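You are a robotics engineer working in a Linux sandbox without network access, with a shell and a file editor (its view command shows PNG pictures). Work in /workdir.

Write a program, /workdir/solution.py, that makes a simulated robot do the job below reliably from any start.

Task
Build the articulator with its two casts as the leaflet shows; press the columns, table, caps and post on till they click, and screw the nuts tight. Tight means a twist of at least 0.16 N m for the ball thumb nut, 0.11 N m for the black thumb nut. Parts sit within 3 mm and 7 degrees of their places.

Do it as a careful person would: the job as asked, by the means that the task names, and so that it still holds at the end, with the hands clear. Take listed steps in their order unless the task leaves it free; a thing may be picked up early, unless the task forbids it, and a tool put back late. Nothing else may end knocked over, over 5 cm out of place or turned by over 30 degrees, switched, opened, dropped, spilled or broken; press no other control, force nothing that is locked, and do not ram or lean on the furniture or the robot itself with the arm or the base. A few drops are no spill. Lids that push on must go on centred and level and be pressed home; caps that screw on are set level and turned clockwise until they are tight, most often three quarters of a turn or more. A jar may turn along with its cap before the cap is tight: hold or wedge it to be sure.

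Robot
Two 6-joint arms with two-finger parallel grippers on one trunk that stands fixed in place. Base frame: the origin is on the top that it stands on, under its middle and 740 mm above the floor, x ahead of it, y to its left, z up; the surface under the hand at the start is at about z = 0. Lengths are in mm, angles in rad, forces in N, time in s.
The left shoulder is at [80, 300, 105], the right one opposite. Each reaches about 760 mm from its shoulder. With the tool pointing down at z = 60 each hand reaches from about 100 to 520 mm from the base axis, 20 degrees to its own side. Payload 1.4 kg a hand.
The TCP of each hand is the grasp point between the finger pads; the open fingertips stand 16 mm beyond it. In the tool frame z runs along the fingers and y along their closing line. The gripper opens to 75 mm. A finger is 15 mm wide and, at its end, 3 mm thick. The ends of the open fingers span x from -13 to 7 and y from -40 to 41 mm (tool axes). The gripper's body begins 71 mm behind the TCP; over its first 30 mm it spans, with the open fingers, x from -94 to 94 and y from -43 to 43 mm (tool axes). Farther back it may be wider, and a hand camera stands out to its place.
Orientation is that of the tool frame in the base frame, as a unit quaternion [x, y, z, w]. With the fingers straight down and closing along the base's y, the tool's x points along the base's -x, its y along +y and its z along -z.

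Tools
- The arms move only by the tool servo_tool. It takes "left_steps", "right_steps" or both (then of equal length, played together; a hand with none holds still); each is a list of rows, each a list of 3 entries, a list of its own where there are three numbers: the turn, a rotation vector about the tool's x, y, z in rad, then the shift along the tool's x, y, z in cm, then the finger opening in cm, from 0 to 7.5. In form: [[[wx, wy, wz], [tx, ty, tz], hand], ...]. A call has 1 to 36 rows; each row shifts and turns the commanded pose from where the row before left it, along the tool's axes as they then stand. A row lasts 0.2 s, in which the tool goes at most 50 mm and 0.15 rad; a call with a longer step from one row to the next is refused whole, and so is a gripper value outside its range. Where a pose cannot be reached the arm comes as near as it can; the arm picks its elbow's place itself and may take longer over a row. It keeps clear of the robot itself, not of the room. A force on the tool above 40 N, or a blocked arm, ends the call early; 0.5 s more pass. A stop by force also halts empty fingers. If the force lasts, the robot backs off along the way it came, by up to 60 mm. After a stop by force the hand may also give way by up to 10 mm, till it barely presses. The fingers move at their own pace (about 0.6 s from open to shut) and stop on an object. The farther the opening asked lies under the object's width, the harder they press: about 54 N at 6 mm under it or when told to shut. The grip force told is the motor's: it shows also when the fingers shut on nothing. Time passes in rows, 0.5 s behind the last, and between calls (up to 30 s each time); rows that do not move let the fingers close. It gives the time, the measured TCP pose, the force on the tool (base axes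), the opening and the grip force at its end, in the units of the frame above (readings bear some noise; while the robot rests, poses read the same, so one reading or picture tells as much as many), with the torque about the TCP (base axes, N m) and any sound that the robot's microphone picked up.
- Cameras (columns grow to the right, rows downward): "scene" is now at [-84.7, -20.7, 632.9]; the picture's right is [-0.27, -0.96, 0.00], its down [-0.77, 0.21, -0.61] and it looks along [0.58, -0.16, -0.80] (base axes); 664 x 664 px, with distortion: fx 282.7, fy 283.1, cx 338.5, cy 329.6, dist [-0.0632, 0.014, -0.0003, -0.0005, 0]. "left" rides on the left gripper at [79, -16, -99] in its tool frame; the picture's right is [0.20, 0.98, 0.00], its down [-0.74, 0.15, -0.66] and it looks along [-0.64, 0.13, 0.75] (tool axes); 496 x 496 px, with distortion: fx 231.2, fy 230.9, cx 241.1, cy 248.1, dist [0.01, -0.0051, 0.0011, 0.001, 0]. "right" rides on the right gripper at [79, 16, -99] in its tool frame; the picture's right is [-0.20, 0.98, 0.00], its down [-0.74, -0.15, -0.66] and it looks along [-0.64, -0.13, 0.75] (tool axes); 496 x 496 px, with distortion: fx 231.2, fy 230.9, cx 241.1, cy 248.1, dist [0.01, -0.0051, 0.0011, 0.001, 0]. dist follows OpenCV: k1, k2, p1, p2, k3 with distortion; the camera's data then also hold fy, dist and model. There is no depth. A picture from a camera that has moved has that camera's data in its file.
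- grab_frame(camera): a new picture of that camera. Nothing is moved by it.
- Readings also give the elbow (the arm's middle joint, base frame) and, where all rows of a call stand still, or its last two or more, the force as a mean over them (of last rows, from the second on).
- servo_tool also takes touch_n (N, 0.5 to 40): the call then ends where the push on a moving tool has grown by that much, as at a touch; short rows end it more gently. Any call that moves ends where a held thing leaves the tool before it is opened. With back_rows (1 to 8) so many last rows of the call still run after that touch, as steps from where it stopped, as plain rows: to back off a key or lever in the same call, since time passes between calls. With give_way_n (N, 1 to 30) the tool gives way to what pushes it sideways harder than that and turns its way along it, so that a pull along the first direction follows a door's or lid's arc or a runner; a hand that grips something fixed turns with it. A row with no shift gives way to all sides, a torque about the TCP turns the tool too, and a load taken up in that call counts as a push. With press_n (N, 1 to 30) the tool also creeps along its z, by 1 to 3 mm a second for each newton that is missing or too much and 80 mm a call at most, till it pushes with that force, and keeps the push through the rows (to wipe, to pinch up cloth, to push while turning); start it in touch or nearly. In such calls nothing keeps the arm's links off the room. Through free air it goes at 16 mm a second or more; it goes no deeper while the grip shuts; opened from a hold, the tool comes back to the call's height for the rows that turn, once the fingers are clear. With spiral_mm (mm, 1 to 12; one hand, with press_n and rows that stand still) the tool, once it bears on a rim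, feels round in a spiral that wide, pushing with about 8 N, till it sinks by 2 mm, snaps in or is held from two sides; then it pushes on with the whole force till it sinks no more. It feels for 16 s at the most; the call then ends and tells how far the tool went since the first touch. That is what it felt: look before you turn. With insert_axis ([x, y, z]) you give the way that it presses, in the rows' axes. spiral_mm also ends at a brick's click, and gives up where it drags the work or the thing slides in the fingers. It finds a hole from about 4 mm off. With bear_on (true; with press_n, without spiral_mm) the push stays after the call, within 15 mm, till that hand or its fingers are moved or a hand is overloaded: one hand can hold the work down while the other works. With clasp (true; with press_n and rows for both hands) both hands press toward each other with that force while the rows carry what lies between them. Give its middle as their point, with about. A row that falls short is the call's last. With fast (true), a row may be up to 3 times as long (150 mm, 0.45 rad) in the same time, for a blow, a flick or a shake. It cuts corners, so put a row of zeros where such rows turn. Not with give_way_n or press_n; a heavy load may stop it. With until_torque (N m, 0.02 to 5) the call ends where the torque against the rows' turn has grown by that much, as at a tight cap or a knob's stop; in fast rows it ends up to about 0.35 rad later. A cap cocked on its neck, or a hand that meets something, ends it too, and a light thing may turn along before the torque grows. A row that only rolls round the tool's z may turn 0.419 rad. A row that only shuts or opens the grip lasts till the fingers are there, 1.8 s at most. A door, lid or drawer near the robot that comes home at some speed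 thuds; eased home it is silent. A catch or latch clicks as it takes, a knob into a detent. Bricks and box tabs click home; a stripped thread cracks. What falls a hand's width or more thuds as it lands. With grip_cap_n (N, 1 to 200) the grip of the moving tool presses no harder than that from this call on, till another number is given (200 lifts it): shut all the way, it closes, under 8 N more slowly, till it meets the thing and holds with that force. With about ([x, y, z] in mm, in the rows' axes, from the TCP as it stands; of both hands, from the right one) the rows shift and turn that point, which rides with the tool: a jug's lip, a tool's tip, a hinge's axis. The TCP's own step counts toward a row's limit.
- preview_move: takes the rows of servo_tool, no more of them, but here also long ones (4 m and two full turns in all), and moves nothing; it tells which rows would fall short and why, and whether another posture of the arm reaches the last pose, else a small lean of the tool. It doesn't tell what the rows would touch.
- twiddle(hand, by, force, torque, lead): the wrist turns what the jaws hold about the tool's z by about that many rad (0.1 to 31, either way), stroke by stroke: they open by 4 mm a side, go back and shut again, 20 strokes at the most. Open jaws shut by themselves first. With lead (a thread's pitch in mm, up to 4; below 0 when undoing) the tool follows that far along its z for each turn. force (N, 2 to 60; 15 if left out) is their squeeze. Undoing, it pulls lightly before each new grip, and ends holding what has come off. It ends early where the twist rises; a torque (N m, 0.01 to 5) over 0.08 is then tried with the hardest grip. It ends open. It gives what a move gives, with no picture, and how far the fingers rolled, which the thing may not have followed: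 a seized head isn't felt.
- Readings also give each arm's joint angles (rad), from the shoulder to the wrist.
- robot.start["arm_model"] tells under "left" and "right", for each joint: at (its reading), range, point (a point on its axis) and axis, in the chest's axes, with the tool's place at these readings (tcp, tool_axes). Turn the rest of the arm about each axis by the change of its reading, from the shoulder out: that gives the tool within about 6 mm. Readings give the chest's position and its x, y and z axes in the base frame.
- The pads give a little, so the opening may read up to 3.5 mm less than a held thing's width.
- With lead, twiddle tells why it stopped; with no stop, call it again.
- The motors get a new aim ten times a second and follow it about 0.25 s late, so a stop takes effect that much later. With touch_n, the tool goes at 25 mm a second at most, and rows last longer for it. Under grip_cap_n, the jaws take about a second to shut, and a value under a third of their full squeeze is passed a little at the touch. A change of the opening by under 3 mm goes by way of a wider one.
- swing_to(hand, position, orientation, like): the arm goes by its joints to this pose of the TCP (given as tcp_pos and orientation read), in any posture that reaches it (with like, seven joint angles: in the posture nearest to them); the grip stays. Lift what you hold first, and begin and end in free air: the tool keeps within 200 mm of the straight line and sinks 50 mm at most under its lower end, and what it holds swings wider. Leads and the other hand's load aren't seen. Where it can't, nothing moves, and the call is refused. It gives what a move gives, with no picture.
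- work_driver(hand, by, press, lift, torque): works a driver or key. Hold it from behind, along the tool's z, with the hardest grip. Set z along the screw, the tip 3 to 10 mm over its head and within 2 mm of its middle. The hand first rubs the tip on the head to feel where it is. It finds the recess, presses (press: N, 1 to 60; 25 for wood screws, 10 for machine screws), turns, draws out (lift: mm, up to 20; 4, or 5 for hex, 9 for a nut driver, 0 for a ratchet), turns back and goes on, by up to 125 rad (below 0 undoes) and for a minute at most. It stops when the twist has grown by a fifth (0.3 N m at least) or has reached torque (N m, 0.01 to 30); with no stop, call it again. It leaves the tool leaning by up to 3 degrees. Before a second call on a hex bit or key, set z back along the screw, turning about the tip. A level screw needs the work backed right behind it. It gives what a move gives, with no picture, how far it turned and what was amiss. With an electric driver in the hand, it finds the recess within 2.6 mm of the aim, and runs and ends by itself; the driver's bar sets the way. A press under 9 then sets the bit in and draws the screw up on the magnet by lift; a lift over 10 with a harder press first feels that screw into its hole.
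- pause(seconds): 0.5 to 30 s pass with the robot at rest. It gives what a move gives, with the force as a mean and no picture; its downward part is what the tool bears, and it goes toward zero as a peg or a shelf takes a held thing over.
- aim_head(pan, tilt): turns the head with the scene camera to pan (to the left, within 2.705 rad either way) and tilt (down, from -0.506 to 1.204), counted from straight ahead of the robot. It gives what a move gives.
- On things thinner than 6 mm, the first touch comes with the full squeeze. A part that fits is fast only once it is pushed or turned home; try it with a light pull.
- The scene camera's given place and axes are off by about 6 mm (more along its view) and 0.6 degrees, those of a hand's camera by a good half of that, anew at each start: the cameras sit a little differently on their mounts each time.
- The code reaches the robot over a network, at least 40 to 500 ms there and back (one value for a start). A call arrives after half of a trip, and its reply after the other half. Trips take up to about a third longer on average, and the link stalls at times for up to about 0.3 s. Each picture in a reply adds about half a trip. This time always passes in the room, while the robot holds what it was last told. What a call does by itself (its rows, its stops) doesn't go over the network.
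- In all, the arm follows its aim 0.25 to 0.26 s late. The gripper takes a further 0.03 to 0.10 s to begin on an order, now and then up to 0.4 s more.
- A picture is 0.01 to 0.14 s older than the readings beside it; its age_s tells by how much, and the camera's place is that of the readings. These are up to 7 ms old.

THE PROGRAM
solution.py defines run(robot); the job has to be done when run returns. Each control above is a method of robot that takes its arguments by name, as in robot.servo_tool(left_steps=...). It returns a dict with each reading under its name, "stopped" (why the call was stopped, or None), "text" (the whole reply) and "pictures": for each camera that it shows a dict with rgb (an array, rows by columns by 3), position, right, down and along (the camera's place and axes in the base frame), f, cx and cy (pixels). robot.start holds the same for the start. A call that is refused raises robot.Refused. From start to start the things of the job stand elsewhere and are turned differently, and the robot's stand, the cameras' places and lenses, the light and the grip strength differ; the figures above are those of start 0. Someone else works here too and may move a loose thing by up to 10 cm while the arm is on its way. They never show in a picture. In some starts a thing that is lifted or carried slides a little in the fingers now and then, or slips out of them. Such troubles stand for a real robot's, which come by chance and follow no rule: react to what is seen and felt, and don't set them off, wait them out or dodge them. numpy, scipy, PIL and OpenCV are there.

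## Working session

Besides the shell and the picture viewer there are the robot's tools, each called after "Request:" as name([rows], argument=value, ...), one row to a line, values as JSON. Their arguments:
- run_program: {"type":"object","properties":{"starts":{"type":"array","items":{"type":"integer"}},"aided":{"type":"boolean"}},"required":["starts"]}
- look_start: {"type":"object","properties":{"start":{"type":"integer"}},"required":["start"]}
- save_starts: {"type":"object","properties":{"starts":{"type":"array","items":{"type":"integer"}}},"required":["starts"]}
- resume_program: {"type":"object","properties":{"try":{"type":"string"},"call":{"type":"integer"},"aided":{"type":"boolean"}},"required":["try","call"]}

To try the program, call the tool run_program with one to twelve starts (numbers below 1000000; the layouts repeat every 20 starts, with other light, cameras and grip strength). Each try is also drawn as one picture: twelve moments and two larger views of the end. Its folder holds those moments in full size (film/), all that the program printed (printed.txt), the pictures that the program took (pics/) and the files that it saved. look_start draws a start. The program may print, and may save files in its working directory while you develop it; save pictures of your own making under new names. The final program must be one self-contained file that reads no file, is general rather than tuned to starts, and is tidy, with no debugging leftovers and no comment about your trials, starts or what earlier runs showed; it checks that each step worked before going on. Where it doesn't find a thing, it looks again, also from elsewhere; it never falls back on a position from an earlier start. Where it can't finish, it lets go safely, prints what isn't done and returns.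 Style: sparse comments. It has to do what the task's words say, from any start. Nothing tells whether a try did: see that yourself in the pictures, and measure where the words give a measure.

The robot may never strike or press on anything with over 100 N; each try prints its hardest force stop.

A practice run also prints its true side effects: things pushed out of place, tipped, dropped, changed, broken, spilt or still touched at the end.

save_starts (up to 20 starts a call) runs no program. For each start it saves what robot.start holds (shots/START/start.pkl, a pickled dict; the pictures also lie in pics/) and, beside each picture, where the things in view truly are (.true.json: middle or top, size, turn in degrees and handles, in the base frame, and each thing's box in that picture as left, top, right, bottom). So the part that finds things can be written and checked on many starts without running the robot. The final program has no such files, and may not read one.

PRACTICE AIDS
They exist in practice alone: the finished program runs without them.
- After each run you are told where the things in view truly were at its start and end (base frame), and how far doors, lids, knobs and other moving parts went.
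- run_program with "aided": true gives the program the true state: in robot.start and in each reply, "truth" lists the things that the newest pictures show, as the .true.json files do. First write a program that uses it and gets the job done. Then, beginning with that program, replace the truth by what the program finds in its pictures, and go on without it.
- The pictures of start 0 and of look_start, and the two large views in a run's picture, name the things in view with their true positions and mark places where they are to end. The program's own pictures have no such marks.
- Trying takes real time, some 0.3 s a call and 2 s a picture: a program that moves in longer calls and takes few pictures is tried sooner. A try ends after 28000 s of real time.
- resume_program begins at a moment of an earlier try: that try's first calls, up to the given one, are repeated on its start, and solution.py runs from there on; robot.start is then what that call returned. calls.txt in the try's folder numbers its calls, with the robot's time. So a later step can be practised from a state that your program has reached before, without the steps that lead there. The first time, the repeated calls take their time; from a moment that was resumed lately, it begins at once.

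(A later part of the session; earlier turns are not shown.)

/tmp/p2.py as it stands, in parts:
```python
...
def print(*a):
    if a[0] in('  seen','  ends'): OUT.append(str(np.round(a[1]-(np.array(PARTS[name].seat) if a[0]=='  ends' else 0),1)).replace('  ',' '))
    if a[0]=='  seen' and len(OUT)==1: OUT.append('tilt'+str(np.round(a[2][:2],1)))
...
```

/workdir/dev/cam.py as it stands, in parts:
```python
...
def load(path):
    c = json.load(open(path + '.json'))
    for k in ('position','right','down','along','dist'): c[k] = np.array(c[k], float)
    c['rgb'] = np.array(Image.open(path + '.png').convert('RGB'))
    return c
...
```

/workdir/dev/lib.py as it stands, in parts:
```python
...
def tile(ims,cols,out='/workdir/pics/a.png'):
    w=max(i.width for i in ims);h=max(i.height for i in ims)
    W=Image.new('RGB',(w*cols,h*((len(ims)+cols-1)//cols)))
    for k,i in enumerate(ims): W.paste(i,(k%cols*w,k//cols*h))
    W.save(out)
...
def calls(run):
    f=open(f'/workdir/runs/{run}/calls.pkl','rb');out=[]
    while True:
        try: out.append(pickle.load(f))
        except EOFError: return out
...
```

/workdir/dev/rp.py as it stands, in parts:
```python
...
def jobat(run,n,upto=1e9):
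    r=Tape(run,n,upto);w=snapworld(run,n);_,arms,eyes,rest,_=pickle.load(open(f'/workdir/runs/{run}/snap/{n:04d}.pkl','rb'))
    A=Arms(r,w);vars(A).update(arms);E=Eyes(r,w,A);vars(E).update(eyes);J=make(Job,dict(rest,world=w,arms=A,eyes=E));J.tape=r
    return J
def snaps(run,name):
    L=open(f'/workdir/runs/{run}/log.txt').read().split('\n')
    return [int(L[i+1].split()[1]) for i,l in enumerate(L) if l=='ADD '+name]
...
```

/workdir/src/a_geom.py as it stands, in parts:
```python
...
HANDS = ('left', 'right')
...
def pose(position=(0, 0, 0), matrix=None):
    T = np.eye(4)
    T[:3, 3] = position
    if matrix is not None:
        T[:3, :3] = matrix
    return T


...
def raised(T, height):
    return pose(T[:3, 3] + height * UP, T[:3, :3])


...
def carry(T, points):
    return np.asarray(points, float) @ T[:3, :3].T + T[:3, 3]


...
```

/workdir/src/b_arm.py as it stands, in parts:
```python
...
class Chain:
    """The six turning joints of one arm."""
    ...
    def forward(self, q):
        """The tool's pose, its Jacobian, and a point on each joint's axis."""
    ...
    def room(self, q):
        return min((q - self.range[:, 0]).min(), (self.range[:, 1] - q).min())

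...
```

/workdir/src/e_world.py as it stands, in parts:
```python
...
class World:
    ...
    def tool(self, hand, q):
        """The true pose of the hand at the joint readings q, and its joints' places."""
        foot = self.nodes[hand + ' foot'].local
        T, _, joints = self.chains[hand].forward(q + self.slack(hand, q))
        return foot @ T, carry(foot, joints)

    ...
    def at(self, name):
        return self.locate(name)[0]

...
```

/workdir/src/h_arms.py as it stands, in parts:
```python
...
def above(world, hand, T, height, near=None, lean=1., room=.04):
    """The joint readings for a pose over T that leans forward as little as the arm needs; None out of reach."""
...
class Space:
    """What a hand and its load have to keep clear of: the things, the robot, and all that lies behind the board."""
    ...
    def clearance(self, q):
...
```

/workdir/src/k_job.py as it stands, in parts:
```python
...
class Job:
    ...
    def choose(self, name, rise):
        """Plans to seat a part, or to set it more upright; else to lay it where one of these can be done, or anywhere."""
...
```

```bash
cd /workdir; cat dev/lib.py; cat dev/rp.py; cat dev/rc.py; cat dev/wrap.py; cat dev/m7.py; cat dev/lg.sh
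```

```text
import os;os.environ['OMP_NUM_THREADS']=os.environ['OPENBLAS_NUM_THREADS']='1'
import sys,glob,pickle,time,os,json
from PIL import Image,ImageDraw
for _f in sorted(glob.glob('/workdir/src/[a-z]_*.py')): exec(compile(open(_f).read(),_f,'exec'))
np.set_printoptions(precision=2,suppress=True,linewidth=170)
def tile(ims,cols,out='/workdir/pics/a.png'):
    w=max(i.width for i in ims);h=max(i.height for i in ims)
    W=Image.new('RGB',(w*cols,h*((len(ims)+cols-1)//cols)))
    for k,i in enumerate(ims): W.paste(i,(k%cols*w,k//cols*h))
    W.save(out)
def overlay(view,S=2,names=None,gamma=.75,text=''):
    w=view.world;im=cv2.resize((255*(view.picture.rgb/255.)**gamma).astype(np.uint8),None,fx=S,fy=S,interpolation=cv2.INTER_CUBIC)
    for group in ([w.things()]+([[view.hand]] if view.hand else []) if names is None else [names] if names else []):
        for n,(i,_,_) in view.visible(group).items():
            if len(i):
                e=view.edges(w.shape(n),w.relative(n,view.camera)[0],i)
                for p in (e.pixel+.5)*S-.5: cv2.circle(im,(int(round(p[0])),int(round(p[1]))),0,(0,255,255),-1)
    im=Image.fromarray(im);im=im.rotate(180) if view.hand else im
    if text: ImageDraw.Draw(im).text((5,im.height-14),text,fill=(255,255,0))
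    return im
TRUE={'base':(310,-85),'red column':(420,155),'blue column':(420,220),'cross bar':(230,55),'left ball nut':(360,155),'right ball nut':(360,220),'incisal table':(300,155),'black nut':(405,-50),
 'left teal cap':(240,160),'right teal cap':(240,220),'red cap':(405,-110),'post':(300,220),'green plate':(225,-200),'lower cast':(230,-297),'upper cast':(230,-394),'wax bite':(327,60),'orange plate':(320,-240),'upper frame':(430,-360),
 'left lock pin':(415,-170),'right lock pin':(415,-210),'incisal pin':(415,-250),'rack':(415,-210)}
def loadlog(run):
    L=pickle.load(open(f'/workdir/runs/{run}/log.pkl','rb'));return L['log'] if isinstance(L,dict) else L
def loadstart(s): return pickle.load(open(f'/workdir/shots/{s}/start.pkl','rb'))
def trueworld(st,sig=.3):
    w=World(st,SHAPES);w.put('board',None,flat(305,-85,8),spread(.3,.05,.0003,.001))
    for n,(x,y) in TRUE.items():
        w.put(n,None,flat(x,y,8),spread(sig,.05,.04 if 'pin' in n else .001,.003));w.attach(n,'board')
    return w
def calls(run):
    f=open(f'/workdir/runs/{run}/calls.pkl','rb');out=[]
    while True:
        try: out.append(pickle.load(f))
        except EOFError: return out
def make(cls,d):
    o=cls.__new__(cls);vars(o).update(d);return o
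def snapworld(run,n):
    w,arms,eyes,rest,k=pickle.load(open(f'/workdir/runs/{run}/snap/{n:04d}.pkl','rb'))
    w['nodes']={n:make(Node,dict(d,shape=SHAPES.get(n))) for n,d in w['nodes'].items()};st=pickle.load(open(f'/workdir/runs/{run}/calls.pkl','rb'));w['chains']={h:Chain(st['arm_model'][h],np.array(st['chest position'])) for h in HANDS} if 'arm_model' in st else {n:make(Chain,d) for n,d in w['chains'].items()};w['located']={}
    return make(World,w)
def scatter(x,y,c=None,title='',W=310,H=260):
    im=Image.new('RGB',(W,H),'white');d=ImageDraw.Draw(im);x=np.asarray(x);y=np.asarray(y)
    x0,x1,y0,y1=min(x.min(),0),max(x.max(),0),min(y.min(),0),max(y.max(),0)
    X=lambda v:12+(v-x0)/(x1-x0+1e-9)*(W-24);Y=lambda v:H-22-(v-y0)/(y1-y0+1e-9)*(H-44)
    d.line([X(0),0,X(0),H],fill='grey');d.line([0,Y(0),W,Y(0)],fill='grey');d.rectangle([0,0,W-1,H-1],outline='black')
    for k in range(len(x)):
        v=0 if c is None else float(np.clip(c[k],-1,1));d.ellipse([X(x[k])-2.5,Y(y[k])-2.5,X(x[k])+2.5,Y(y[k])+2.5],fill=(int(255*max(v,0)),int(160*(1-abs(v))),int(255*max(-v,0))))
    d.text((4,2),f'{title} y {y0:.2f}..{y1:.2f}',fill='black');d.text((4,H-12),f'x {x0:.2f}..{x1:.2f}',fill='black');return im
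exec(open('/workdir/dev/u2.py').read().split("if __name__")[0])
class Done(BaseException): pass
class Tape:
    class Refused(Exception): pass
    def __init__(s,run,n,upto=1e9):
        s.C=CALLS.get(run) or CALLS.setdefault(run,calls(run));s.start,s.n,s.upto=s.C[0],n,upto
    def __getattr__(s,name):
        def call(**k):
            s.n+=1
            if s.n>s.upto or s.n>=len(s.C) or s.C[s.n][0]!=name: raise Done
            return s.C[s.n][2]
        return call
def jobat(run,n,upto=1e9):
    r=Tape(run,n,upto);w=snapworld(run,n);_,arms,eyes,rest,_=pickle.load(open(f'/workdir/runs/{run}/snap/{n:04d}.pkl','rb'))
    A=Arms(r,w);vars(A).update(arms);E=Eyes(r,w,A);vars(E).update(eyes);J=make(Job,dict(rest,world=w,arms=A,eyes=E));J.tape=r
    return J
def snaps(run,name):
    L=open(f'/workdir/runs/{run}/log.txt').read().split('\n')
    return [int(L[i+1].split()[1]) for i,l in enumerate(L) if l=='ADD '+name]
def replay(run,n,name,upto=1e9):
    J=jobat(run,n,upto)
    try: J.add(name)
    except (Trouble,Defeat) as e: print('  !',e)
    except Done: print('  (tape ends at',J.tape.n,')')
    return J
def reshape(name,shape):
    SHAPES[name]=shape.done();PARTS[name]=PARTS[name]._replace(shape=SHAPES[name])
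"""offline tests of recovery planning"""
exec(open('/workdir/dev/lib.py').read())
def staged(start,name):
    st=loadstart(start);w=trueworld(st)
    for n,p in PARTS.items():
        if n==name: break
        w.put(n,p.on,pose(p.seat),np.zeros(6))
    for n in PINS:
        if w.nodes[n].parent=='board': w.attach(n,'rack')
    for h in HANDS:
        q=np.array([-.35,-.15,1.6,1.3,np.pi/2,0]);w.follow(h,w.chains[h].forward(q)[0],q)
    J=make(Job,dict(world=w,chance=np.random.default_rng(0),balks=0));J.arms=Arms(None,w);J.eyes=Eyes(None,w,J.arms)
    return J
if __name__=='__main__':
    for name in PARTS:
        J=staged(0,name);w=J.world;part=PARTS[name];t=time.process_time();out=[]
        print(name,'rests',[(round(np.degrees(tilt_of(T))),round(np.degrees(heading(T[2,:3])))) for T in rests(name)])
        for gi,grip in enumerate(part.grips):
            for way in [np.pi/2] if grip.way is None else [grip.way,grip.way+np.pi]:
                for hand in HANDS:
                    sp=Space(w,hand,min(grip.width+8,75),without=[name],alone=True)
                    ok=[p for p in range(-64,65,8) if stance(sp,priced([T@grasp(grip,way,np.radians(p)) for T in alike(J.seat_of(name),part.turns)]),part.depth+8)]
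                    if ok: print('   ',gi,round(np.degrees(way)),hand,ok)


# ================================================================ DEV ONLY
import pickle, os, time, sys, traceback, builtins, glob
from PIL import Image, ImageDraw
np.set_printoptions(precision=2, suppress=True, linewidth=200)
LOG = open('log.txt', 'w', buffering=1)
def log(*a): builtins.print(*a, file=LOG)
SAID = []
def print(*a):
    log(*a)
    if not str(a[0]).startswith(' ') and (len(SAID) < 6 or str(a[0])[0].isupper()): SAID.append(a); builtins.print(str(a[0])[:60])
def short(k):
    out = {}
    for a, v in k.items():
        if a.endswith('_steps'):
            out[a[0]] = f"{len(v)}rows {np.round(10 * np.sum([r[1] for r in v], 0), 1)} {np.round(np.sum([r[0] for r in v], 0), 2)} g{10 * v[-1][2]:.0f}"
        else: out[a] = np.round(v, 2).tolist() if isinstance(v, (list, float)) else v
    return ' '.join(f'{a}={v}' for a, v in out.items())
class Spy:
    def __init__(s, robot):
        s.r, s.start, s.Refused, s.n, s.f = robot, robot.start, robot.Refused, 0, open('calls.pkl', 'wb')
        pickle.dump(robot.start, s.f); s.t = 0
    def __getattr__(s, name):
        def call(**k):
            s.n += 1
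            try: r = getattr(s.r, name)(**k)
            except s.Refused as e:
                log(s.n, name, short(k), 'REFUSED', e); pickle.dump((name, k, None), s.f); raise
            pickle.dump((name, k, dict(r)), s.f); s.f.flush()
            if name != 'grab_frame':
                s.t = r['time']
                h = k.get('hand') or ('left' if 'left_steps' in k else 'right')
                extra = [l[:60] for l in r['text'].split('\n') if l.strip() and not l.startswith(('left_', 'right_', 'chest', 'head', 'time')) and 'joints allow' not in l]
                log(s.n, f"t{r['time']:.0f}", '' if name == 'servo_tool' else name, short(k), '->', r[h + '_tcp_pos'], 'F', r[h + '_force'], 'M', r[h + '_moment'], 'gap', r[h + '_finger_gap'], r[h + '_gripper_force'], *extra)
            return r
        return call
def overlay(view, S=2, gamma=.75, text=''):
    w = view.world; im = cv2.resize((255 * (view.picture.rgb / 255.) ** gamma).astype(np.uint8), None, fx=S, fy=S, interpolation=cv2.INTER_CUBIC)
    for n, (i, _, _) in (view.visible(w.things()) if w.things() else {}).items():
        e = view.edges(w.shape(n), w.relative(n, view.camera)[0], i)
        for p in (e.pixel + .5) * S - .5: cv2.circle(im, (int(round(p[0])), int(round(p[1]))), 0, (0, 255, 255), -1)
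    im = Image.fromarray(im); im = im.rotate(180) if view.hand else im
    ImageDraw.Draw(im).text((5, im.height - 14), text, fill=(255, 255, 0))
    return im
_look = Eyes.look
def look(self, camera, *a, **k):
    t = time.process_time(); v = _look(self, camera, *a, **k); n = self.robot.n
    focus = [x for x in [*(a[0] if a else ()), self.arms.load.get(camera)] if x]
    log(n, 'LOOK', camera, f'{time.process_time() - t:.1f}s all {weighted(v.matches.values()):.2f}', {x: np.round(m, 2).tolist() for x, m in v.matches.items() if x in focus or not matched(m)})
    os.makedirs('ov', exist_ok=True); overlay(v, text=f'{n} {camera} {focus}').save(f'ov/{n:04d}.jpg', quality=88)
    return v
Eyes.look = look
TRUE = {'base': (310, -85), 'red column': (420, 155), 'blue column': (420, 220), 'cross bar': (230, 55), 'left ball nut': (360, 155), 'right ball nut': (360, 220), 'incisal table': (300, 155), 'black nut': (405, -50),
 'left teal cap': (240, 160), 'right teal cap': (240, 220), 'red cap': (405, -110), 'post': (300, 220), 'green plate': (225, -200), 'lower cast': (230, -297), 'upper cast': (230, -394), 'wax bite': (327, 60), 'orange plate': (320, -240), 'upper frame': (430, -360),
 'left lock pin': (415, -170), 'right lock pin': (415, -210), 'incisal pin': (415, -250), 'rack': (415, -210)}
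def prior(w):
    w.put('board', None, flat(305, -85, 8), spread(.3, .05, .0003, .001))
    for n, (x, y) in TRUE.items():
        w.put(n, None, flat(x, y, 8), spread(.5, .05, .04 if 'pin' in n else .001, .005)); w.attach(n, 'board')
def snapshot(job):
    shapes = {n: x.shape for n, x in job.world.nodes.items()}
    for x in job.world.nodes.values(): x.shape = None
    def plain(o): return {k: v for k, v in vars(o).items() if k not in ('robot', 'world', 'arms', 'eyes')}
    w = dict(vars(job.world)); w['nodes'] = {n: vars(x) for n, x in w['nodes'].items()}; w['chains'] = {n: vars(x) for n, x in w['chains'].items()}
    os.makedirs('snap', exist_ok=True)
    pickle.dump((w, plain(job.arms), plain(job.eyes), plain(job), job.arms.robot.n), open(f'snap/{job.arms.robot.n:04d}.pkl', 'wb'))
    for n, x in job.world.nodes.items(): x.shape = shapes[n]
    log('SNAP', job.arms.robot.n)
def revive(robot, path):
    w, arms, eyes, rest, robot.n = pickle.load(open(path, 'rb'))
    def make(cls, d):
        o = cls.__new__(cls); vars(o).update(d); return o
    w['nodes'] = {n: make(Node, dict(d, shape=SHAPES.get(n))) for n, d in w['nodes'].items()}; w['chains'] = {n: make(Chain, d) for n, d in w['chains'].items()}; w['located'] = {}
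    world = make(World, w); A = Arms(robot, world); vars(A).update(arms); E = Eyes(robot, world, A); vars(E).update(eyes)
    return make(Job, dict(rest, world=world, arms=A, eyes=E))
START = int(os.getcwd().rsplit('start', 1)[1]) if 'start' in os.getcwd() else -1
_add = Job.add
def add(self, name):
    log('ADD', name); snapshot(self)
    return _add(self, name)
Job.add = add
_plan = plan_move
def plan_move(world, name, *a):
    t = time.process_time(); p = _plan(world, name, *a)
    log(f'  plan {time.process_time() - t:.1f}s', p and f"{p.hand} c{p.cost:.2f} grip{PARTS[name].grips.index(p.grip)} pitch {np.degrees(slant(p.grasp)):.0f} slant {np.degrees(slant(p.pose)):.0f} yaw {np.degrees(wrap(yaw_of(p.pose)+np.pi)):.0f}")
    return p
_find = Eyes.find
def find(self, view, names, *a):
    t = time.process_time(); was = self.missing(); _find(self, view, names, *a); w = self.world
    if was:
        log(f'  FIND {time.process_time() - t:.1f}s', {n: (np.round(w.relative(n, 'board')[0][:2, 3] + (305, -85)).astype(int).tolist(), round(np.degrees(tilt_of(w.at(n)))), np.round(view.matches.get(n, 0), 2).tolist()) for n in was if n not in self.missing()}, 'still', self.missing())
        overlay(view, text='find').save(f'ov/{self.robot.n:04d}f.jpg', quality=88)
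Eyes.find = find
def state(job, n):
    w = job.world; B = w.relative('base', 'board')[0]
    print('  nut', w.nodes[n].local[:3, 3], 'base', B[:2, 3], np.degrees(yaw_of(B)).round(2))
TRIES, LIMIT = 8, 2200
class Enough(BaseException): pass
_run, _add2 = run, Job.add
def add(self, name):
    if self.arms.robot.t > LIMIT: raise Enough
    return _add2(self, name)
Job.add = add
def run(robot):
    robot = Spy(robot)
    try: _run(robot)
    except Enough: builtins.print('time limit')
    except Exception as e:
        log(traceback.format_exc()); builtins.print(repr(e))
    builtins.print('t', round(robot.t), 'calls', robot.n, 'cpu', round(time.process_time()))
#!/bin/bash
# usage: lg.sh run [from-pattern] [to-pattern]
f=/workdir/runs/$1/log.txt
if [ -n "$2" ]; then sed -n "/^$2/,/^${3:-ZZZZ}/p" $f; else cat $f; fi | sed -E 's/  +/ /g; s/\[ /[/g; s/ \]/]/g; s/, /,/g; s/\[-?0\.0? -?0\.0? -?0\.0?\]/0/g' | cut -c1-${W:-260}
```

```bash
cd /workdir; ls runs/017_start26 | head -30; grep -h "would meet" runs/017*/log.txt | cut -c1-420 | head -8; for r in runs/017*; do echo $r $(grep -c "would meet" $r/log.txt); done
```

```text
calls.pkl
calls.txt
film
film.png
log.txt
ov
pics
printed.txt
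snap
solution.py
runs/017_start24 0
runs/017_start25 0
runs/017_start26 0
runs/017_start27 0
runs/017_start28 0
runs/017_start29 0
runs/017_start30 0
runs/017_start31 0
runs/017_start32 0
runs/017_start33 0
runs/017_start34 0
runs/017_start35 0
```

```bash
cd /workdir; cat > /tmp/t3.py <<'E'
exec(open('/workdir/dev/lib.py').read())
import re,collections
seen=collections.Counter()
out=[]
for s in range(24,36):
    run=f'017_start{s}';C=calls(run)
    for n,c in enumerate(C[1:],1):
        if c[2] and c[0]=='servo_tool' and 'would meet' in c[2]['text']:
            r=c[2];h='left' if 'left_steps' in c[1] else 'right'
            l=[x for x in r['text'].split('\n') if 'would meet' in x][0]
            out.append((s,n,h,r['left_joint angles'],r['right_joint angles'],r[h+'_tcp_pos'],l))
for o in out[:2]: print(o)
for o in out: print(o[0],o[1],o[2],np.array(o[3] if o[2]=='left' else o[4]),o[5], np.array(o[4] if o[2]=='left' else o[3])[[0,1,3]])
pickle.dump(out,open('/tmp/meet.pkl','wb'))
E
python3 /tmp/t3.py | awk 'NR<=2 || NR%3==0'; grep -h -A3 "^ADD lower cast" runs/017_start26/log.txt runs/016*/log.txt | grep plan
```

```text
(24, 248, 'left', [1.393, 0.908, 0.0, 0.929, 0.562, 2.026, 0.541], [-0.358, -0.155, 0.0, 1.614, 1.299, 1.569, -0.005], [220.0, -291.6, 63.9], "left hand out of reach, approached as far as the arm can: row 4 (row 4: the arm would meet the robot's body; short by 5.0 mm and 0.0 rad)")
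(24, 260, 'left', [1.393, 0.911, 0.0, 0.923, 0.569, 2.037, 0.543], [-0.358, -0.155, 0.0, 1.614, 1.299, 1.569, -0.005], [221.5, -290.5, 63.6], "left hand out of reach, approached as far as the arm can: row 4 (row 4: the arm would meet the robot's body; short by 4.0 mm and 0.0 rad)")
24 248 left [1.39 0.91 0.   0.93 0.56 2.03 0.54] [220.0, -291.6, 63.9] [-0.36 -0.15  1.61]
24 292 left [1.4  0.91 0.   0.93 0.58 2.04 0.55] [218.4, -288.2, 62.7] [-0.36 -0.15  1.61]
27 222 left [1.43 0.8  0.   1.12 0.34 2.15 0.5 ] [216.5, -293.5, 88.3] [-0.35 -0.15  1.6 ]
27 232 left [1.4  0.92 0.   0.91 0.57 2.06 0.54] [219.2, -293.6, 65.3] [-0.35 -0.15  1.6 ]
27 244 left [1.41 0.91 0.   0.93 0.56 2.06 0.53] [218.1, -292.7, 65.1] [-0.35 -0.15  1.6 ]
30 269 left [1.42 0.8  0.   1.14 0.35 2.11 0.45] [221.6, -287.2, 81.0] [-0.35 -0.15  1.6 ]
30 279 left [1.42 0.8  0.   1.14 0.35 2.12 0.47] [222.3, -286.5, 82.5] [-0.35 -0.15  1.6 ]
30 287 left [1.41 0.81 0.   1.12 0.36 2.12 0.47] [224.8, -287.7, 82.2] [-0.35 -0.15  1.6 ]
30 297 left [1.42 0.8  0.   1.12 0.36 2.13 0.47] [224.2, -286.8, 83.4] [-0.35 -0.15  1.6 ]
30 305 left [1.42 0.8  0.   1.13 0.36 2.13 0.47] [223.9, -285.9, 82.5] [-0.35 -0.15  1.6 ]
31 291 left [1.42 0.81 0.   1.11 0.34 2.12 0.41] [221.7, -294.1, 88.2] [-0.35 -0.15  1.61]
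31 299 left [1.43 0.81 0.   1.1  0.35 2.13 0.42] [219.3, -294.0, 89.1] [-0.35 -0.15  1.61]
31 309 left [1.42 0.81 0.   1.1  0.34 2.12 0.42] [221.1, -293.3, 88.1] [-0.35 -0.15  1.61]
31 317 left [1.42 0.81 0.   1.11 0.33 2.12 0.41] [221.8, -293.9, 88.3] [-0.35 -0.15  1.61]
31 327 left [1.42 0.81 0.   1.09 0.35 2.13 0.42] [221.0, -294.5, 89.0] [-0.35 -0.15  1.61]
31 335 left [1.42 0.8  0.   1.11 0.34 2.12 0.41] [220.3, -293.1, 88.4] [-0.35 -0.15  1.61]
33 214 left [1.4  0.92 0.   0.9  0.55 2.08 0.58] [222.0, -297.5, 69.8] [-0.36 -0.15  1.61]
33 226 left [1.43 0.79 0.   1.12 0.35 2.15 0.53] [216.6, -291.6, 89.6] [-0.36 -0.15  1.61]
33 234 left [1.43 0.79 0.   1.13 0.34 2.14 0.53] [215.7, -292.1, 89.5] [-0.36 -0.15  1.61]
33 246 left [1.41 0.91 0.   0.91 0.59 2.05 0.58] [213.3, -292.4, 66.0] [-0.36 -0.15  1.61]
34 227 left [1.41 0.93 0.   0.89 0.57 2.05 0.52] [218.0, -296.2, 68.3] [-0.36 -0.15  1.61]
34 235 left [1.41 0.92 0.   0.91 0.55 2.07 0.53] [219.7, -295.2, 68.4] [-0.36 -0.15  1.61]
34 253 left [1.41 0.92 0.   0.92 0.56 2.06 0.53] [217.4, -294.3, 66.3] [-0.36 -0.15  1.61]
  plan 2.8s left c1.09 grip0 pitch 48 slant 48 yaw -42
  plan 2.4s left c1.10 grip0 pitch 48 slant 48 yaw -41
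  plan 2.2s left c1.10 grip0 pitch 48 slant 48 yaw -41
  plan 2.6s left c1.10 grip0 pitch 48 slant 48 yaw -41
  plan 2.6s left c1.10 grip0 pitch 48 slant 48 yaw -42
  plan 2.7s left c1.10 grip0 pitch 48 slant 48 yaw -41
  plan 2.3s left c1.10 grip0 pitch 48 slant 48 yaw -41
  plan 2.0s left c1.10 grip0 pitch 48 slant 48 yaw -41
  plan 2.8s right c1.11 grip1 pitch 32 slant 32 yaw 42
  plan 2.7s right c1.05 grip1 pitch 32 slant 32 yaw 42
  plan 2.7s right c0.96 grip0 pitch 16 slant 16 yaw 138
  plan 2.7s right c1.06 grip1 pitch 32 slant 32 yaw 42
```

```bash
cd /workdir; W=230 dev/lg.sh 017_start26 "ADD lower cast" "ADD wax" | grep -vE "^SNAP|^ off" | tail -42; cat > /tmp/t4.py <<'E'
exec(open('/workdir/dev/lib.py').read())
out=pickle.load(open('/tmp/meet.pkl','rb'))
for o in out[::9]:
    st=calls(f'017_start{o[0]}')[0] if 0 else pickle.load(open(f'/workdir/runs/017_start{o[0]}/calls.pkl','rb'))
    ch={h:Chain(st['arm_model'][h],np.array(st['chest position'])) for h in HANDS}
    q=np.array(o[3])[Chain.JOINTS];T,J,P=ch['left'].forward(q)
    qr=np.array(o[4])[Chain.JOINTS];Tr,Jr,Pr=ch['right'].forward(qr)
    print(o[0],o[1],'left',P.round().tolist(),'tcp',T[:3,3].round(),'cam',carry(T,(79,-16,-99)).round(),'back',carry(T,(-94,0,-85)).round())
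print('right',Pr.round().tolist(),Tr[:3,3])
E
python3 /tmp/t4.py
```

```text
262 t660 l=4rows [-20. 2.9 -18.6] [-0.01 -0.01 0.01] g75 -> [235.3,-268.0,58.5] F [-0.8,6.6,-1.4] M [0.0,-0.09,-0.02] gap 74.7 0.0
the fingers do not get round the lower cast
ADD lower cast
 plan 2.7s left c1.10 grip0 pitch 48 slant 48 yaw -41
263 t664 l=3rows [-9.8 -3.8 -10.4] [0.01 -0. -0.02] g75 -> [232.9,-270.7,75.1] F [-1.9,10.7,-1.9] M [-0.04,-0.06,-0.02] gap 74.7 0.1
264 LOOK left 0.6s all 0.94 {'lower cast': [0.88,515.53,0.96,0.65]}
265 t666 l=4rows [24.3 2.1 26.5] 0 g75 -> [231.5,-270.2,44.1] F [2.7,-7.6,10.6] M [0.88,1.4,-0.29] gap 74.7 0.0
266 LOOK left 0.5s all 0.91 {}
267 t668 l=3rows [4.8 0.6 6.2] [-0.01 -0. 0.] g75 -> [241.5,-274.9,38.6] F [3.5,0.8,2.4] M [-0.01,0.12,-0.1] gap 74.7 0.0
268 t670 l=5rows [-27.7 0.2 -18.2] [-0. -0.03 -0.01] g75 -> [240.7,-273.3,59.6] F [0.3,1.5,-2.9] M [-0.07,-0.04,-0.03] gap 74.7 0.1
the fingers do not get round the lower cast
ADD lower cast
 plan 2.3s left c1.10 grip0 pitch 48 slant 48 yaw -41
269 t674 l=5rows [-1. -1.5 -11.3] [0. 0.04 0.01] g75 -> [234.0,-269.1,70.4] F [-2.0,12.7,-2.8] M [-0.05,-0.1,0.0] gap 74.7 0.0
270 LOOK left 0.6s all 0.93 {'lower cast': [0.83,510.79,0.97,0.65]}
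271 t676 l=3rows [22.2 0.5 24.1] 0 g75 -> [232.6,-271.8,45.3] F [1.5,3.6,4.7] M [0.36,0.61,-0.15] gap 74.7 0.1
272 LOOK left 0.5s all 0.91 {}
273 t678 l=3rows [6. 0.7 6.1] 0 g75 -> [242.0,-277.5,41.5] F [3.7,0.5,3.4] M [0.05,0.19,-0.12] gap 74.7 0.0
274 t680 l=5rows [-31.8 -1.3 -18.6] [0. -0.04 -0.02] g75 -> [240.7,-276.0,62.0] F [1.6,-6.0,-1.0] M [0.0,-0.02,0.0] gap 74.7 0.0
the fingers do not get round the lower cast
ADD lower cast
 plan 2.0s left c1.10 grip0 pitch 48 slant 48 yaw -41
275 t683 l=2rows [2.8 0.4 -10.7] [0. 0.05 0.02] g75 -> [234.9,-270.6,71.8] F [1.2,-2.5,0.7] M [-0.03,-0.04,-0.04] gap 74.7 0.0
276 LOOK left 0.6s all 0.93 {'lower cast': [0.81,517.82,0.96,0.65]}
277 t685 l=3rows [23.5 0.8 23.8] [0.01 -0. 0.] g75 -> [233.9,-271.8,43.7] F [2.5,-0.4,4.8] M [0.19,0.24,-0.12] gap 74.7 0.1
278 LOOK left 0.5s all 0.91 {}
279 t687 l=3rows [5.5 0.9 5.8] [-0.01 0. 0.] g75 -> [238.0,-268.5,32.4] F [0.0,13.4,-0.1] M [-0.03,0.14,-0.19] gap 74.7 0.0
280 t689 l=1rows 0 0 g0 grip_cap_n=200 -> [238.4,-268.9,32.7] F [2.3,-8.0,4.2] M [0.23,0.01,-0.07] gap 61.7 52.8
281 t690 l=2rows [-11.4 1.6 -10.] [-0.01 -0. 0.01] g0 -> [236.2,-265.3,41.0] F [-1.1,9.0,-3.5] M [-0.09,-0.08,-0.08] gap 61.7 52.4
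282 t694 l=17rows [57.8 171.7 -113.6] [0.03 0.01 -0.01] g0 -> [250.7,-57.2,81.2] F [-0.1,0.6,1.1] M [0.05,0.03,0.05] gap 61.7 52.5
283 LOOK left 0.8s all 0.88 {'black nut': [0.41,26.17,0.18,0.26],'lower cast': [0.93,406.56,0.92,0.53]}
284 t696 l=4rows [8.5 1.5 12.1] [-0.02 -0.01 0.02] g0 -> [252.1,-58.2,65.1] F [0.9,-0.5,0.4] M [0.06,0.11,0.0] gap 61.7 52.9
285 LOOK left 0.6s all 0.84 {'blue column': [0.44,45.24,0.93,0.22],'black nut': [0.37,25.39,0.17,0.26],'lower cast': [0.95,405.25,0.9,0.52]}
286 t699 l=4rows [-2.2 -0.8 -0.6] [-0. -0.01 0.] g0 -> [252.5,-60.2,67.3] F [1.6,-0.7,2.5] M [0.09,0.07,-0.02] gap 61.7 52.8
287 LOOK left 0.6s all 0.87 {'blue column': [0.62,36.94,0.81,0.18],'black nut': [0.57,29.68,0.34,0.3],'lower cast': [0.97,398.76,0.91,0.52]}
288 t702 l=8rows [11.4 1. 12.9] [-0.01 -0.01 -0.] g0 touch_n=14 -> [255.9,-60.9,54.0] F [-2.3,1.2,8.1] M [0.16,0.29,-0.01] gap 61.7 53.1
289 LOOK left 0.7s all 0.82 {'blue column': [0.62,59.11,0.9,0.26],'lower cast': [0.97,392.23,0.89,0.51]}
 seen [0.63 -1.14 0.27] [-0.29 -0.35 0.]
290 t705 l=6rows [-24. 0.2 -22.] [-0. -0.01 -0.] g71 -> [258.2,-63.8,83.5] F [1.4,-0.1,-3.5] M [-0.08,0.0,0.0] gap 70.7 0.0
291 LOOK left 0.7s all 0.89 {'black nut': [0.47,38.0,0.55,0.34],'right lock pin': [0.75,15.63,0.12,0.2],'lower cast': [0.92,403.0,0.93,0.51]}
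 ends [0.06 -0.65 9.06] [-0.61 -0.64 -0.56]
ADD wax bite
24 248 left [[60.0, 300.0, 64.0], [63.0, 280.0, 105.0], [100.0, 76.0, 267.0], [145.0, -173.0, 261.0], [159.0, -251.0, 233.0], [173.0, -240.0, 183.0]] tcp [ 220. -291.   63.] cam [ 113. -221.   71.] back [ 225. -284.  190.]
27 232 left [[60.0, 300.0, 64.0], [63.0, 280.0, 105.0], [98.0, 73.0, 265.0], [141.0, -175.0, 261.0], [154.0, -253.0, 233.0], [169.0, -243.0, 184.0]] tcp [ 219. -293.   65.] cam [ 112. -225.   70.] back [ 221. -286.  192.]
30 279 left [[60.0, 300.0, 64.0], [63.0, 280.0, 105.0], [92.0, 94.0, 290.0], [130.0, -154.0, 259.0], [143.0, -235.0, 241.0], [161.0, -229.0, 191.0]] tcp [ 222. -287.   82.] cam [ 116. -217.   72.] back [ 211. -271.  207.]
30 305 left [[60.0, 300.0, 64.0], [63.0, 280.0, 105.0], [93.0, 93.0, 289.0], [131.0, -154.0, 260.0], [144.0, -235.0, 241.0], [162.0, -229.0, 192.0]] tcp [ 224. -286.   82.] cam [ 117. -217.   72.] back [ 213. -271.  207.]
31 309 left [[60.0, 300.0, 64.0], [63.0, 280.0, 105.0], [91.0, 91.0, 287.0], [128.0, -157.0, 262.0], [141.0, -238.0, 246.0], [159.0, -234.0, 196.0]] tcp [ 221. -294.   88.] cam [ 118. -220.   75.] back [ 207. -278.  213.]
31 335 left [[60.0, 300.0, 64.0], [63.0, 280.0, 105.0], [91.0, 92.0, 288.0], [127.0, -156.0, 261.0], [139.0, -237.0, 245.0], [157.0, -233.0, 196.0]] tcp [ 220. -293.   88.] cam [ 117. -219.   75.] back [ 206. -278.  213.]
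33 234 left [[60.0, 300.0, 64.0], [63.0, 280.0, 105.0], [89.0, 94.0, 291.0], [125.0, -154.0, 263.0], [137.0, -235.0, 246.0], [155.0, -230.0, 196.0]] tcp [ 216. -292.   89.] cam [ 108. -226.   77.] back [ 207. -270.  213.]
34 235 left [[60.0, 300.0, 64.0], [63.0, 280.0, 105.0], [98.0, 74.0, 266.0], [139.0, -175.0, 261.0], [152.0, -254.0, 235.0], [167.0, -244.0, 185.0]] tcp [ 219. -295.   68.] cam [ 112. -226.   71.] back [ 219. -287.  194.]
right [[60.0, -300.0, 64.0], [79.0, -307.0, 105.0], [41.0, -293.0, 366.0], [263.0, -376.0, 453.0], [324.0, -398.0, 399.0], [302.0, -390.0, 352.0]] [ 309.57 -393.32  213.8 ]
```

```bash
cd /workdir; ls runs/017_start26/film; python3 - <<'E'
exec(open('/workdir/dev/lib.py').read())
f=sorted(glob.glob('runs/017_start26/film/*'))
a=Image.open(f[-1]);print(a.size)
b=Image.open('runs/017_start26/ov/0266.jpg').resize((700,700))
tile([a.resize((a.width*700//a.height,700)),b],2)
E
```

```text
00_0s.png
01_48s.png
02_89s.png
03_137s.png
04_193s.png
05_285s.png
06_358s.png
07_499s.png
08_711s.png
09_882s.png
10_1036s.png
11_1193s.png
(640, 400)
```

View /workdir/pics/a.png

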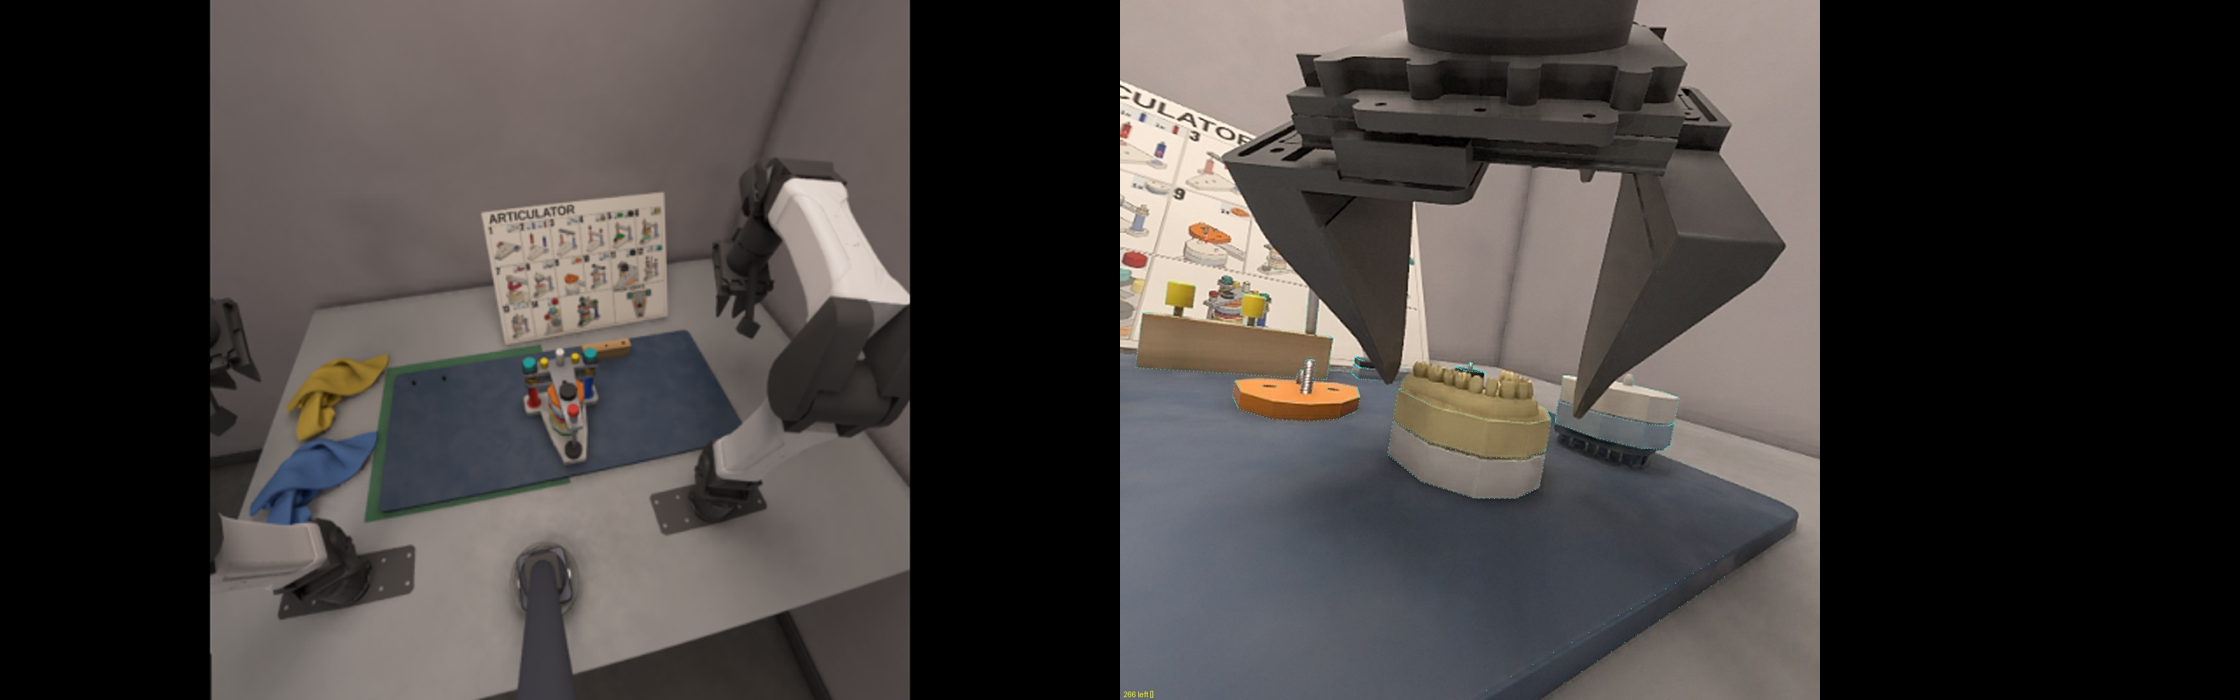

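```bash
cd /workdir; W=200 dev/lg.sh 017_start28 "ADD green plate" | grep -vE "^SNAP|^ off" | head -40
```

```text
ADD green plate
 plan 1.3s right c0.67 grip0 pitch 16 slant 16 yaw 138
189 t511 r=8rows [-75.2 108.8 79.8] [-0.02 0.3 0.17] g75 -> [223.9,-197.5,65.7] F [-1.2,-2.8,-2.0] M [-0.04,-0.07,0.04] gap 75.1 0.1
190 LOOK right 1.1s all 0.90 {'green plate': [0.95,359.95,0.7,1.0]}
191 t514 r=4rows [-10.8 -0.7 32.8] 0 g75 -> [225.0,-194.9,32.1] F [-0.9,-0.8,1.9] M [-0.09,-0.05,-0.02] gap 75.1 0.0
192 LOOK right 0.3s all 0.90 {}
193 t515 r=2rows [-2.3 0.3 4.8] 0 g75 -> [223.9,-194.0,26.6] F [0.8,0.0,4.6] M [-0.04,0.16,-0.06] gap 75.1 0.2
194 t517 r=1rows 0 0 g0 grip_cap_n=200 -> [223.3,-194.3,26.3] F [1.0,2.6,3.5] M [-0.03,0.16,-0.05] gap 61.3 54.1
195 t518 r=2rows [4. 0.3 -14.1] 0 g0 -> [223.9,-193.3,40.2] F [0.1,0.0,-3.4] M [0.0,-0.09,0.02] gap 61.3 54.8
196 t520 r=8rows [-49. -101. -47.6] 0 g0 -> [249.0,-78.2,76.0] F [0.6,0.1,1.5] M [-0.04,-0.04,0.03] gap 61.3 54.3
197 LOOK right 1.2s all 0.87 {'right ball nut': [0.43,192.53,0.53,0.29],'green plate': [1.0,404.0,0.78,0.9]}
198 t524 r=4rows [-4.6 0.9 15.4] [0.01 0. 0.01] g0 -> [248.6,-79.5,60.5] F [0.6,-1.4,2.2] M [-0.04,-0.04,0.04] gap 61.3 54.3
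199 LOOK right 0.6s all 0.88 {'right ball nut': [0.55,124.0,1.0,0.18],'green plate': [0.99,404.41,0.77,0.9]}
200 t527 r=9rows [-5.6 0.2 18.6] 0 g0 touch_n=14 -> [249.3,-79.1,45.0] F [-1.3,2.8,11.1] M [-0.14,0.38,-0.1] gap 61.3 54.4
201 LOOK right 0.6s all 0.88 {'green plate': [0.99,404.52,0.79,0.9]}
 seen [0.14 -0.18 0.96] [-0.24 -0.56 0.55]
202 t530 r=5rows [8.8 -0.6 -24.8] [0.01 0.01 -0.] g70 -> [250.1,-80.3,64.7] F [0.1,0.3,-1.9] M [-0.04,-0.08,0.01] gap 70.7 0.1
203 LOOK right 0.7s all 0.90 {'green plate': [1.0,403.44,0.74,1.0]}
 ends [-59.84 -0.42 18.72] [-0.02 0.05 0.68]
ADD incisal table
 plan 0.7s right c0.12 grip0 pitch 0 slant 0 yaw 77
no free way for the right hand
ADD incisal table
 plan 0.6s right c0.12 grip0 pitch 0 slant 0 yaw 77
no free way for the right hand
ADD incisal table
 plan 0.6s right c0.12 grip0 pitch 0 slant 0 yaw 77
no free way for the right hand
ADD incisal table
 plan 0.6s right c0.12 grip0 pitch 0 slant 0 yaw 77
no free way for the right hand
ADD incisal table
 plan 0.6s right c0.12 grip0 pitch 0 slant 0 yaw 77
no free way for the right hand
ADD incisal table
 plan 0.3s right c0.12 grip0 pitch 0 slant 0 yaw 77
no free way for the right hand
ADD incisal table
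 plan 0.5s right c0.12 grip0 pitch 0 slant 0 yaw 77
no free way for the right hand
```

```bash
cd /workdir; for s in 24 27 28 31; do echo == $s; grep -B4 -A3 "is not where it was" runs/017_start$s/log.txt | grep -v SNAP | sed -E 's/  +/ /g' | cut -c1-230 | head -9; done
```

```text
== 24
63 t147 r=16rows [ 181. -247.4 -119.8] [ 0.47 -0.15 1.85] g30 -> [311.7, -390.8, 215.4] F [3.9, -0.4, 3.6] M [0.01, -0.05, 0.03] gap 30.4 0.0
64 t149 l=6rows [ 23.6 -181.4 150.4] [0.22 0.12 0.56] g37 -> [354.4, 218.1, 68.6] F [0.0, 0.9, 2.7] M [0.01, 0.06, -0.02] gap 36.9 0.0
65 LOOK left 1.2s all 0.77 {'black nut': [0.47, 399.28, 0.86, 1.0], 'left ball nut': [0.46, 246.78, 0.47, 0.85]}
 FIND 4.7s {'left ball nut': ([373, 215], 0, [0.95, 234.5, 0.89, 0.86])} still []
the left ball nut is not where it was
ADD left ball nut
 plan 1.4s left c0.32 grip0 pitch 16 slant 16 yaw -25
66 t157 l=2rows [-15.1 0.1 4.1] [ 0.04 -0. 0.14] g37 -> [370.9, 214.5, 68.0] F [-4.4, 0.8, -1.4] M [0.04, -0.07, 0.04] gap 36.9 0.1
 FIND 5.1s {'left ball nut': ([429, 192], 0, [0.98, 187.7, 0.88, 0.87])} still []
== 27
63 t157 r=16rows [ 173.5 -251. -127.4] [ 0.52 -0.14 1.82] g31 -> [313.1, -390.8, 215.6] F [-0.2, -0.6, -2.2] M [-0.04, -0.06, 0.04] gap 30.3 0.0
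64 t159 l=6rows [ 6.8 -182.1 152.4] [0.27 0.08 0.74] g37 -> [357.4, 220.2, 72.8] F [1.3, -0.4, 1.6] M [0.06, 0.06, 0.12] gap 36.6 0.1
 FIND 5.4s {} still ['left ball nut']
65 LOOK left 6.2s all 0.82 {'left ball nut': [0.03, 247.34, 0.11, 0.86]}
the left ball nut is not where it was
66 t167 l=3rows [ -1. -10.2 -66.1] [-0.05 0.28 -0.29] g75 -> [342.1, 214.1, 137.3] F [-5.4, 2.2, -2.5] M [-0.09, -0.04, -0.04] gap 74.7 0.2
67 LOOK left 0.4s all 0.93 {}
 FIND 4.8s {'left ball nut': ([399, 170], 0, [0.83, 150.96, 0.84, 0.86])} still []
== 28
66 t158 r=17rows [ 177.4 -244.9 -124.2] [ 0.48 -0.18 1.84] g30 -> [311.8, -394.0, 217.7] F [3.9, -1.3, 3.5] M [0.0, 0.08, -0.03] gap 30.2 0.1
67 t160 l=6rows [ 7.8 -179. 155.9] [0.29 0.11 0.74] g37 -> [358.9, 219.5, 69.6] F [1.6, 0.1, 1.7] M [0.01, 0.08, -0.01] gap 37.9 0.0
 FIND 4.7s {'left ball nut': ([393, 174], 0, [0.94, 102.71, 0.88, 0.48])} still []
68 LOOK left 5.7s all 0.83 {'black nut': [0.49, 350.46, 0.84, 1.0], 'left ball nut': [0.94, 102.71, 0.88, 0.48]}
the left ball nut is not where it was
ADD left ball nut
 plan 1.6s left c0.32 grip0 pitch 16 slant 16 yaw -21
== 31
65 t155 r=17rows [ 188.9 -237.4 -121.8] [ 0.49 -0.14 1.9 ] g30 -> [312.6, -391.2, 216.0] F [-1.9, 0.6, -4.3] M [0.01, -0.05, 0.08] gap 30.2 0.1
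66 t157 l=6rows [ 19.3 -185.8 147.6] [0.19 0.09 0.57] g37 -> [358.7, 217.5, 72.2] F [0.5, 1.0, 2.9] M [0.04, 0.02, -0.03] gap 37.7 0.1
 FIND 5.5s {'left ball nut': ([375, 208], 0, [0.96, 236.94, 0.83, 0.86])} still []
67 LOOK left 6.2s all 0.94 {'left ball nut': [0.96, 236.94, 0.83, 0.86]}
the left ball nut is not where it was
ADD left ball nut
 plan 2.0s left c0.32 grip0 pitch 16 slant 16 yaw -11
68 t166 l=1rows [-16.2 -7.8 5.9] [-0.01 0. -0.02] g37 -> [374.6, 205.2, 71.2] F [-5.2, 2.8, -1.9] M [0.03, -0.03, -0.07] gap 37.7 0.0
 FIND 4.3s {'left ball nut': ([405, 183], 0, [0.98, 170.57, 0.88, 0.67])} still []
```

```bash
cd /workdir; cat > /tmp/t5.py <<'E'
exec(open('/workdir/dev/rp.py').read())
run='017_start28';n=snaps(run,'incisal table')[0];J=jobat(run,n);w=J.world
print({k:w.at(k)[:3,3].round() for k in ('incisal table','black nut','green plate')}, w.q, w.gap)
plan=J.choose('incisal table',15);print(plan.hand,plan.pose[:3,3])
goal=above(w,'right',raised(plan.pose,40),0);print(goal,w.room('right',goal))
sp=Space(w,'right',max(w.gap['right'],46))
q=w.q['right'];print('clear',sp.clearance(q),sp.clearance(goal))
for h in (0,3,6,10,15,25,50,90,140):
    a=above(w,'right',w.tool('right',q)[0],h,q);b=above(w,'right',w.tool('right',goal)[0],h,goal)
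    print(h,a,sp.clearance(a),b,sp.clearance(b))
E
python3 /tmp/t5.py
```

```text
{'incisal table': array([411., -47.,   8.]), 'black nut': array([304., 156.,   8.]), 'green plate': array([256., -84.,  26.])} {'left': array([-0.34, -0.15,  1.59,  1.3 ,  1.57,  0.  ]), 'right': array([ 1.16,  0.19,  1.94,  1.09,  1.86, -1.21])} {'left': 31.4, 'right': 70.7}
right [411.59 -46.19  27.57]
[ 0.69  0.81  0.92  1.41  1.57 -0.62] 0.12645074311304993
clear 9.457128166746578 12.727230782809869
0 [ 1.16  0.19  1.94  1.09  1.86 -1.21] 9.458713735873374 [ 0.69  0.81  0.92  1.41  1.57 -0.62] 12.745296721075846
3 [ 1.16  0.19  1.93  1.1   1.86 -1.21] 8.920702626289756 [ 0.69  0.81  0.91  1.42  1.57 -0.62] 12.74450995312165
6 [ 1.16  0.18  1.92  1.11  1.86 -1.21] 9.624851517593402 [ 0.69  0.81  0.89  1.44  1.57 -0.62] 12.74375165585414
10 [ 1.16  0.18  1.91  1.13  1.86 -1.21] 9.09128995825018 [ 0.69  0.81  0.87  1.45  1.57 -0.62] 12.74286206154207
15 [ 1.16  0.17  1.9   1.15  1.86 -1.21] 10.299558862676705 [ 0.69  0.82  0.84  1.48  1.57 -0.62] 12.742441763789913
25 [ 1.16  0.17  1.87  1.19  1.86 -1.21] 10.781743952201872 [ 0.69  0.77  0.87  1.46  1.57 -0.62] 14.435430667860231
50 [ 1.16  0.15  1.79  1.28  1.86 -1.21] 11.306634830551946 [ 0.69  0.71  0.87  1.45  1.58 -0.61] 17.721864976935734
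90 [ 1.16  0.14  1.64  1.44  1.86 -1.22] 30.0 [ 0.69  0.66  0.8   1.49  1.59 -0.61] 22.72644100278106
140 [ 1.18  0.05  1.55  1.49  1.91 -1.19] 30.0 [ 0.7   0.52  0.84  1.43  1.6  -0.61] 30.0
```

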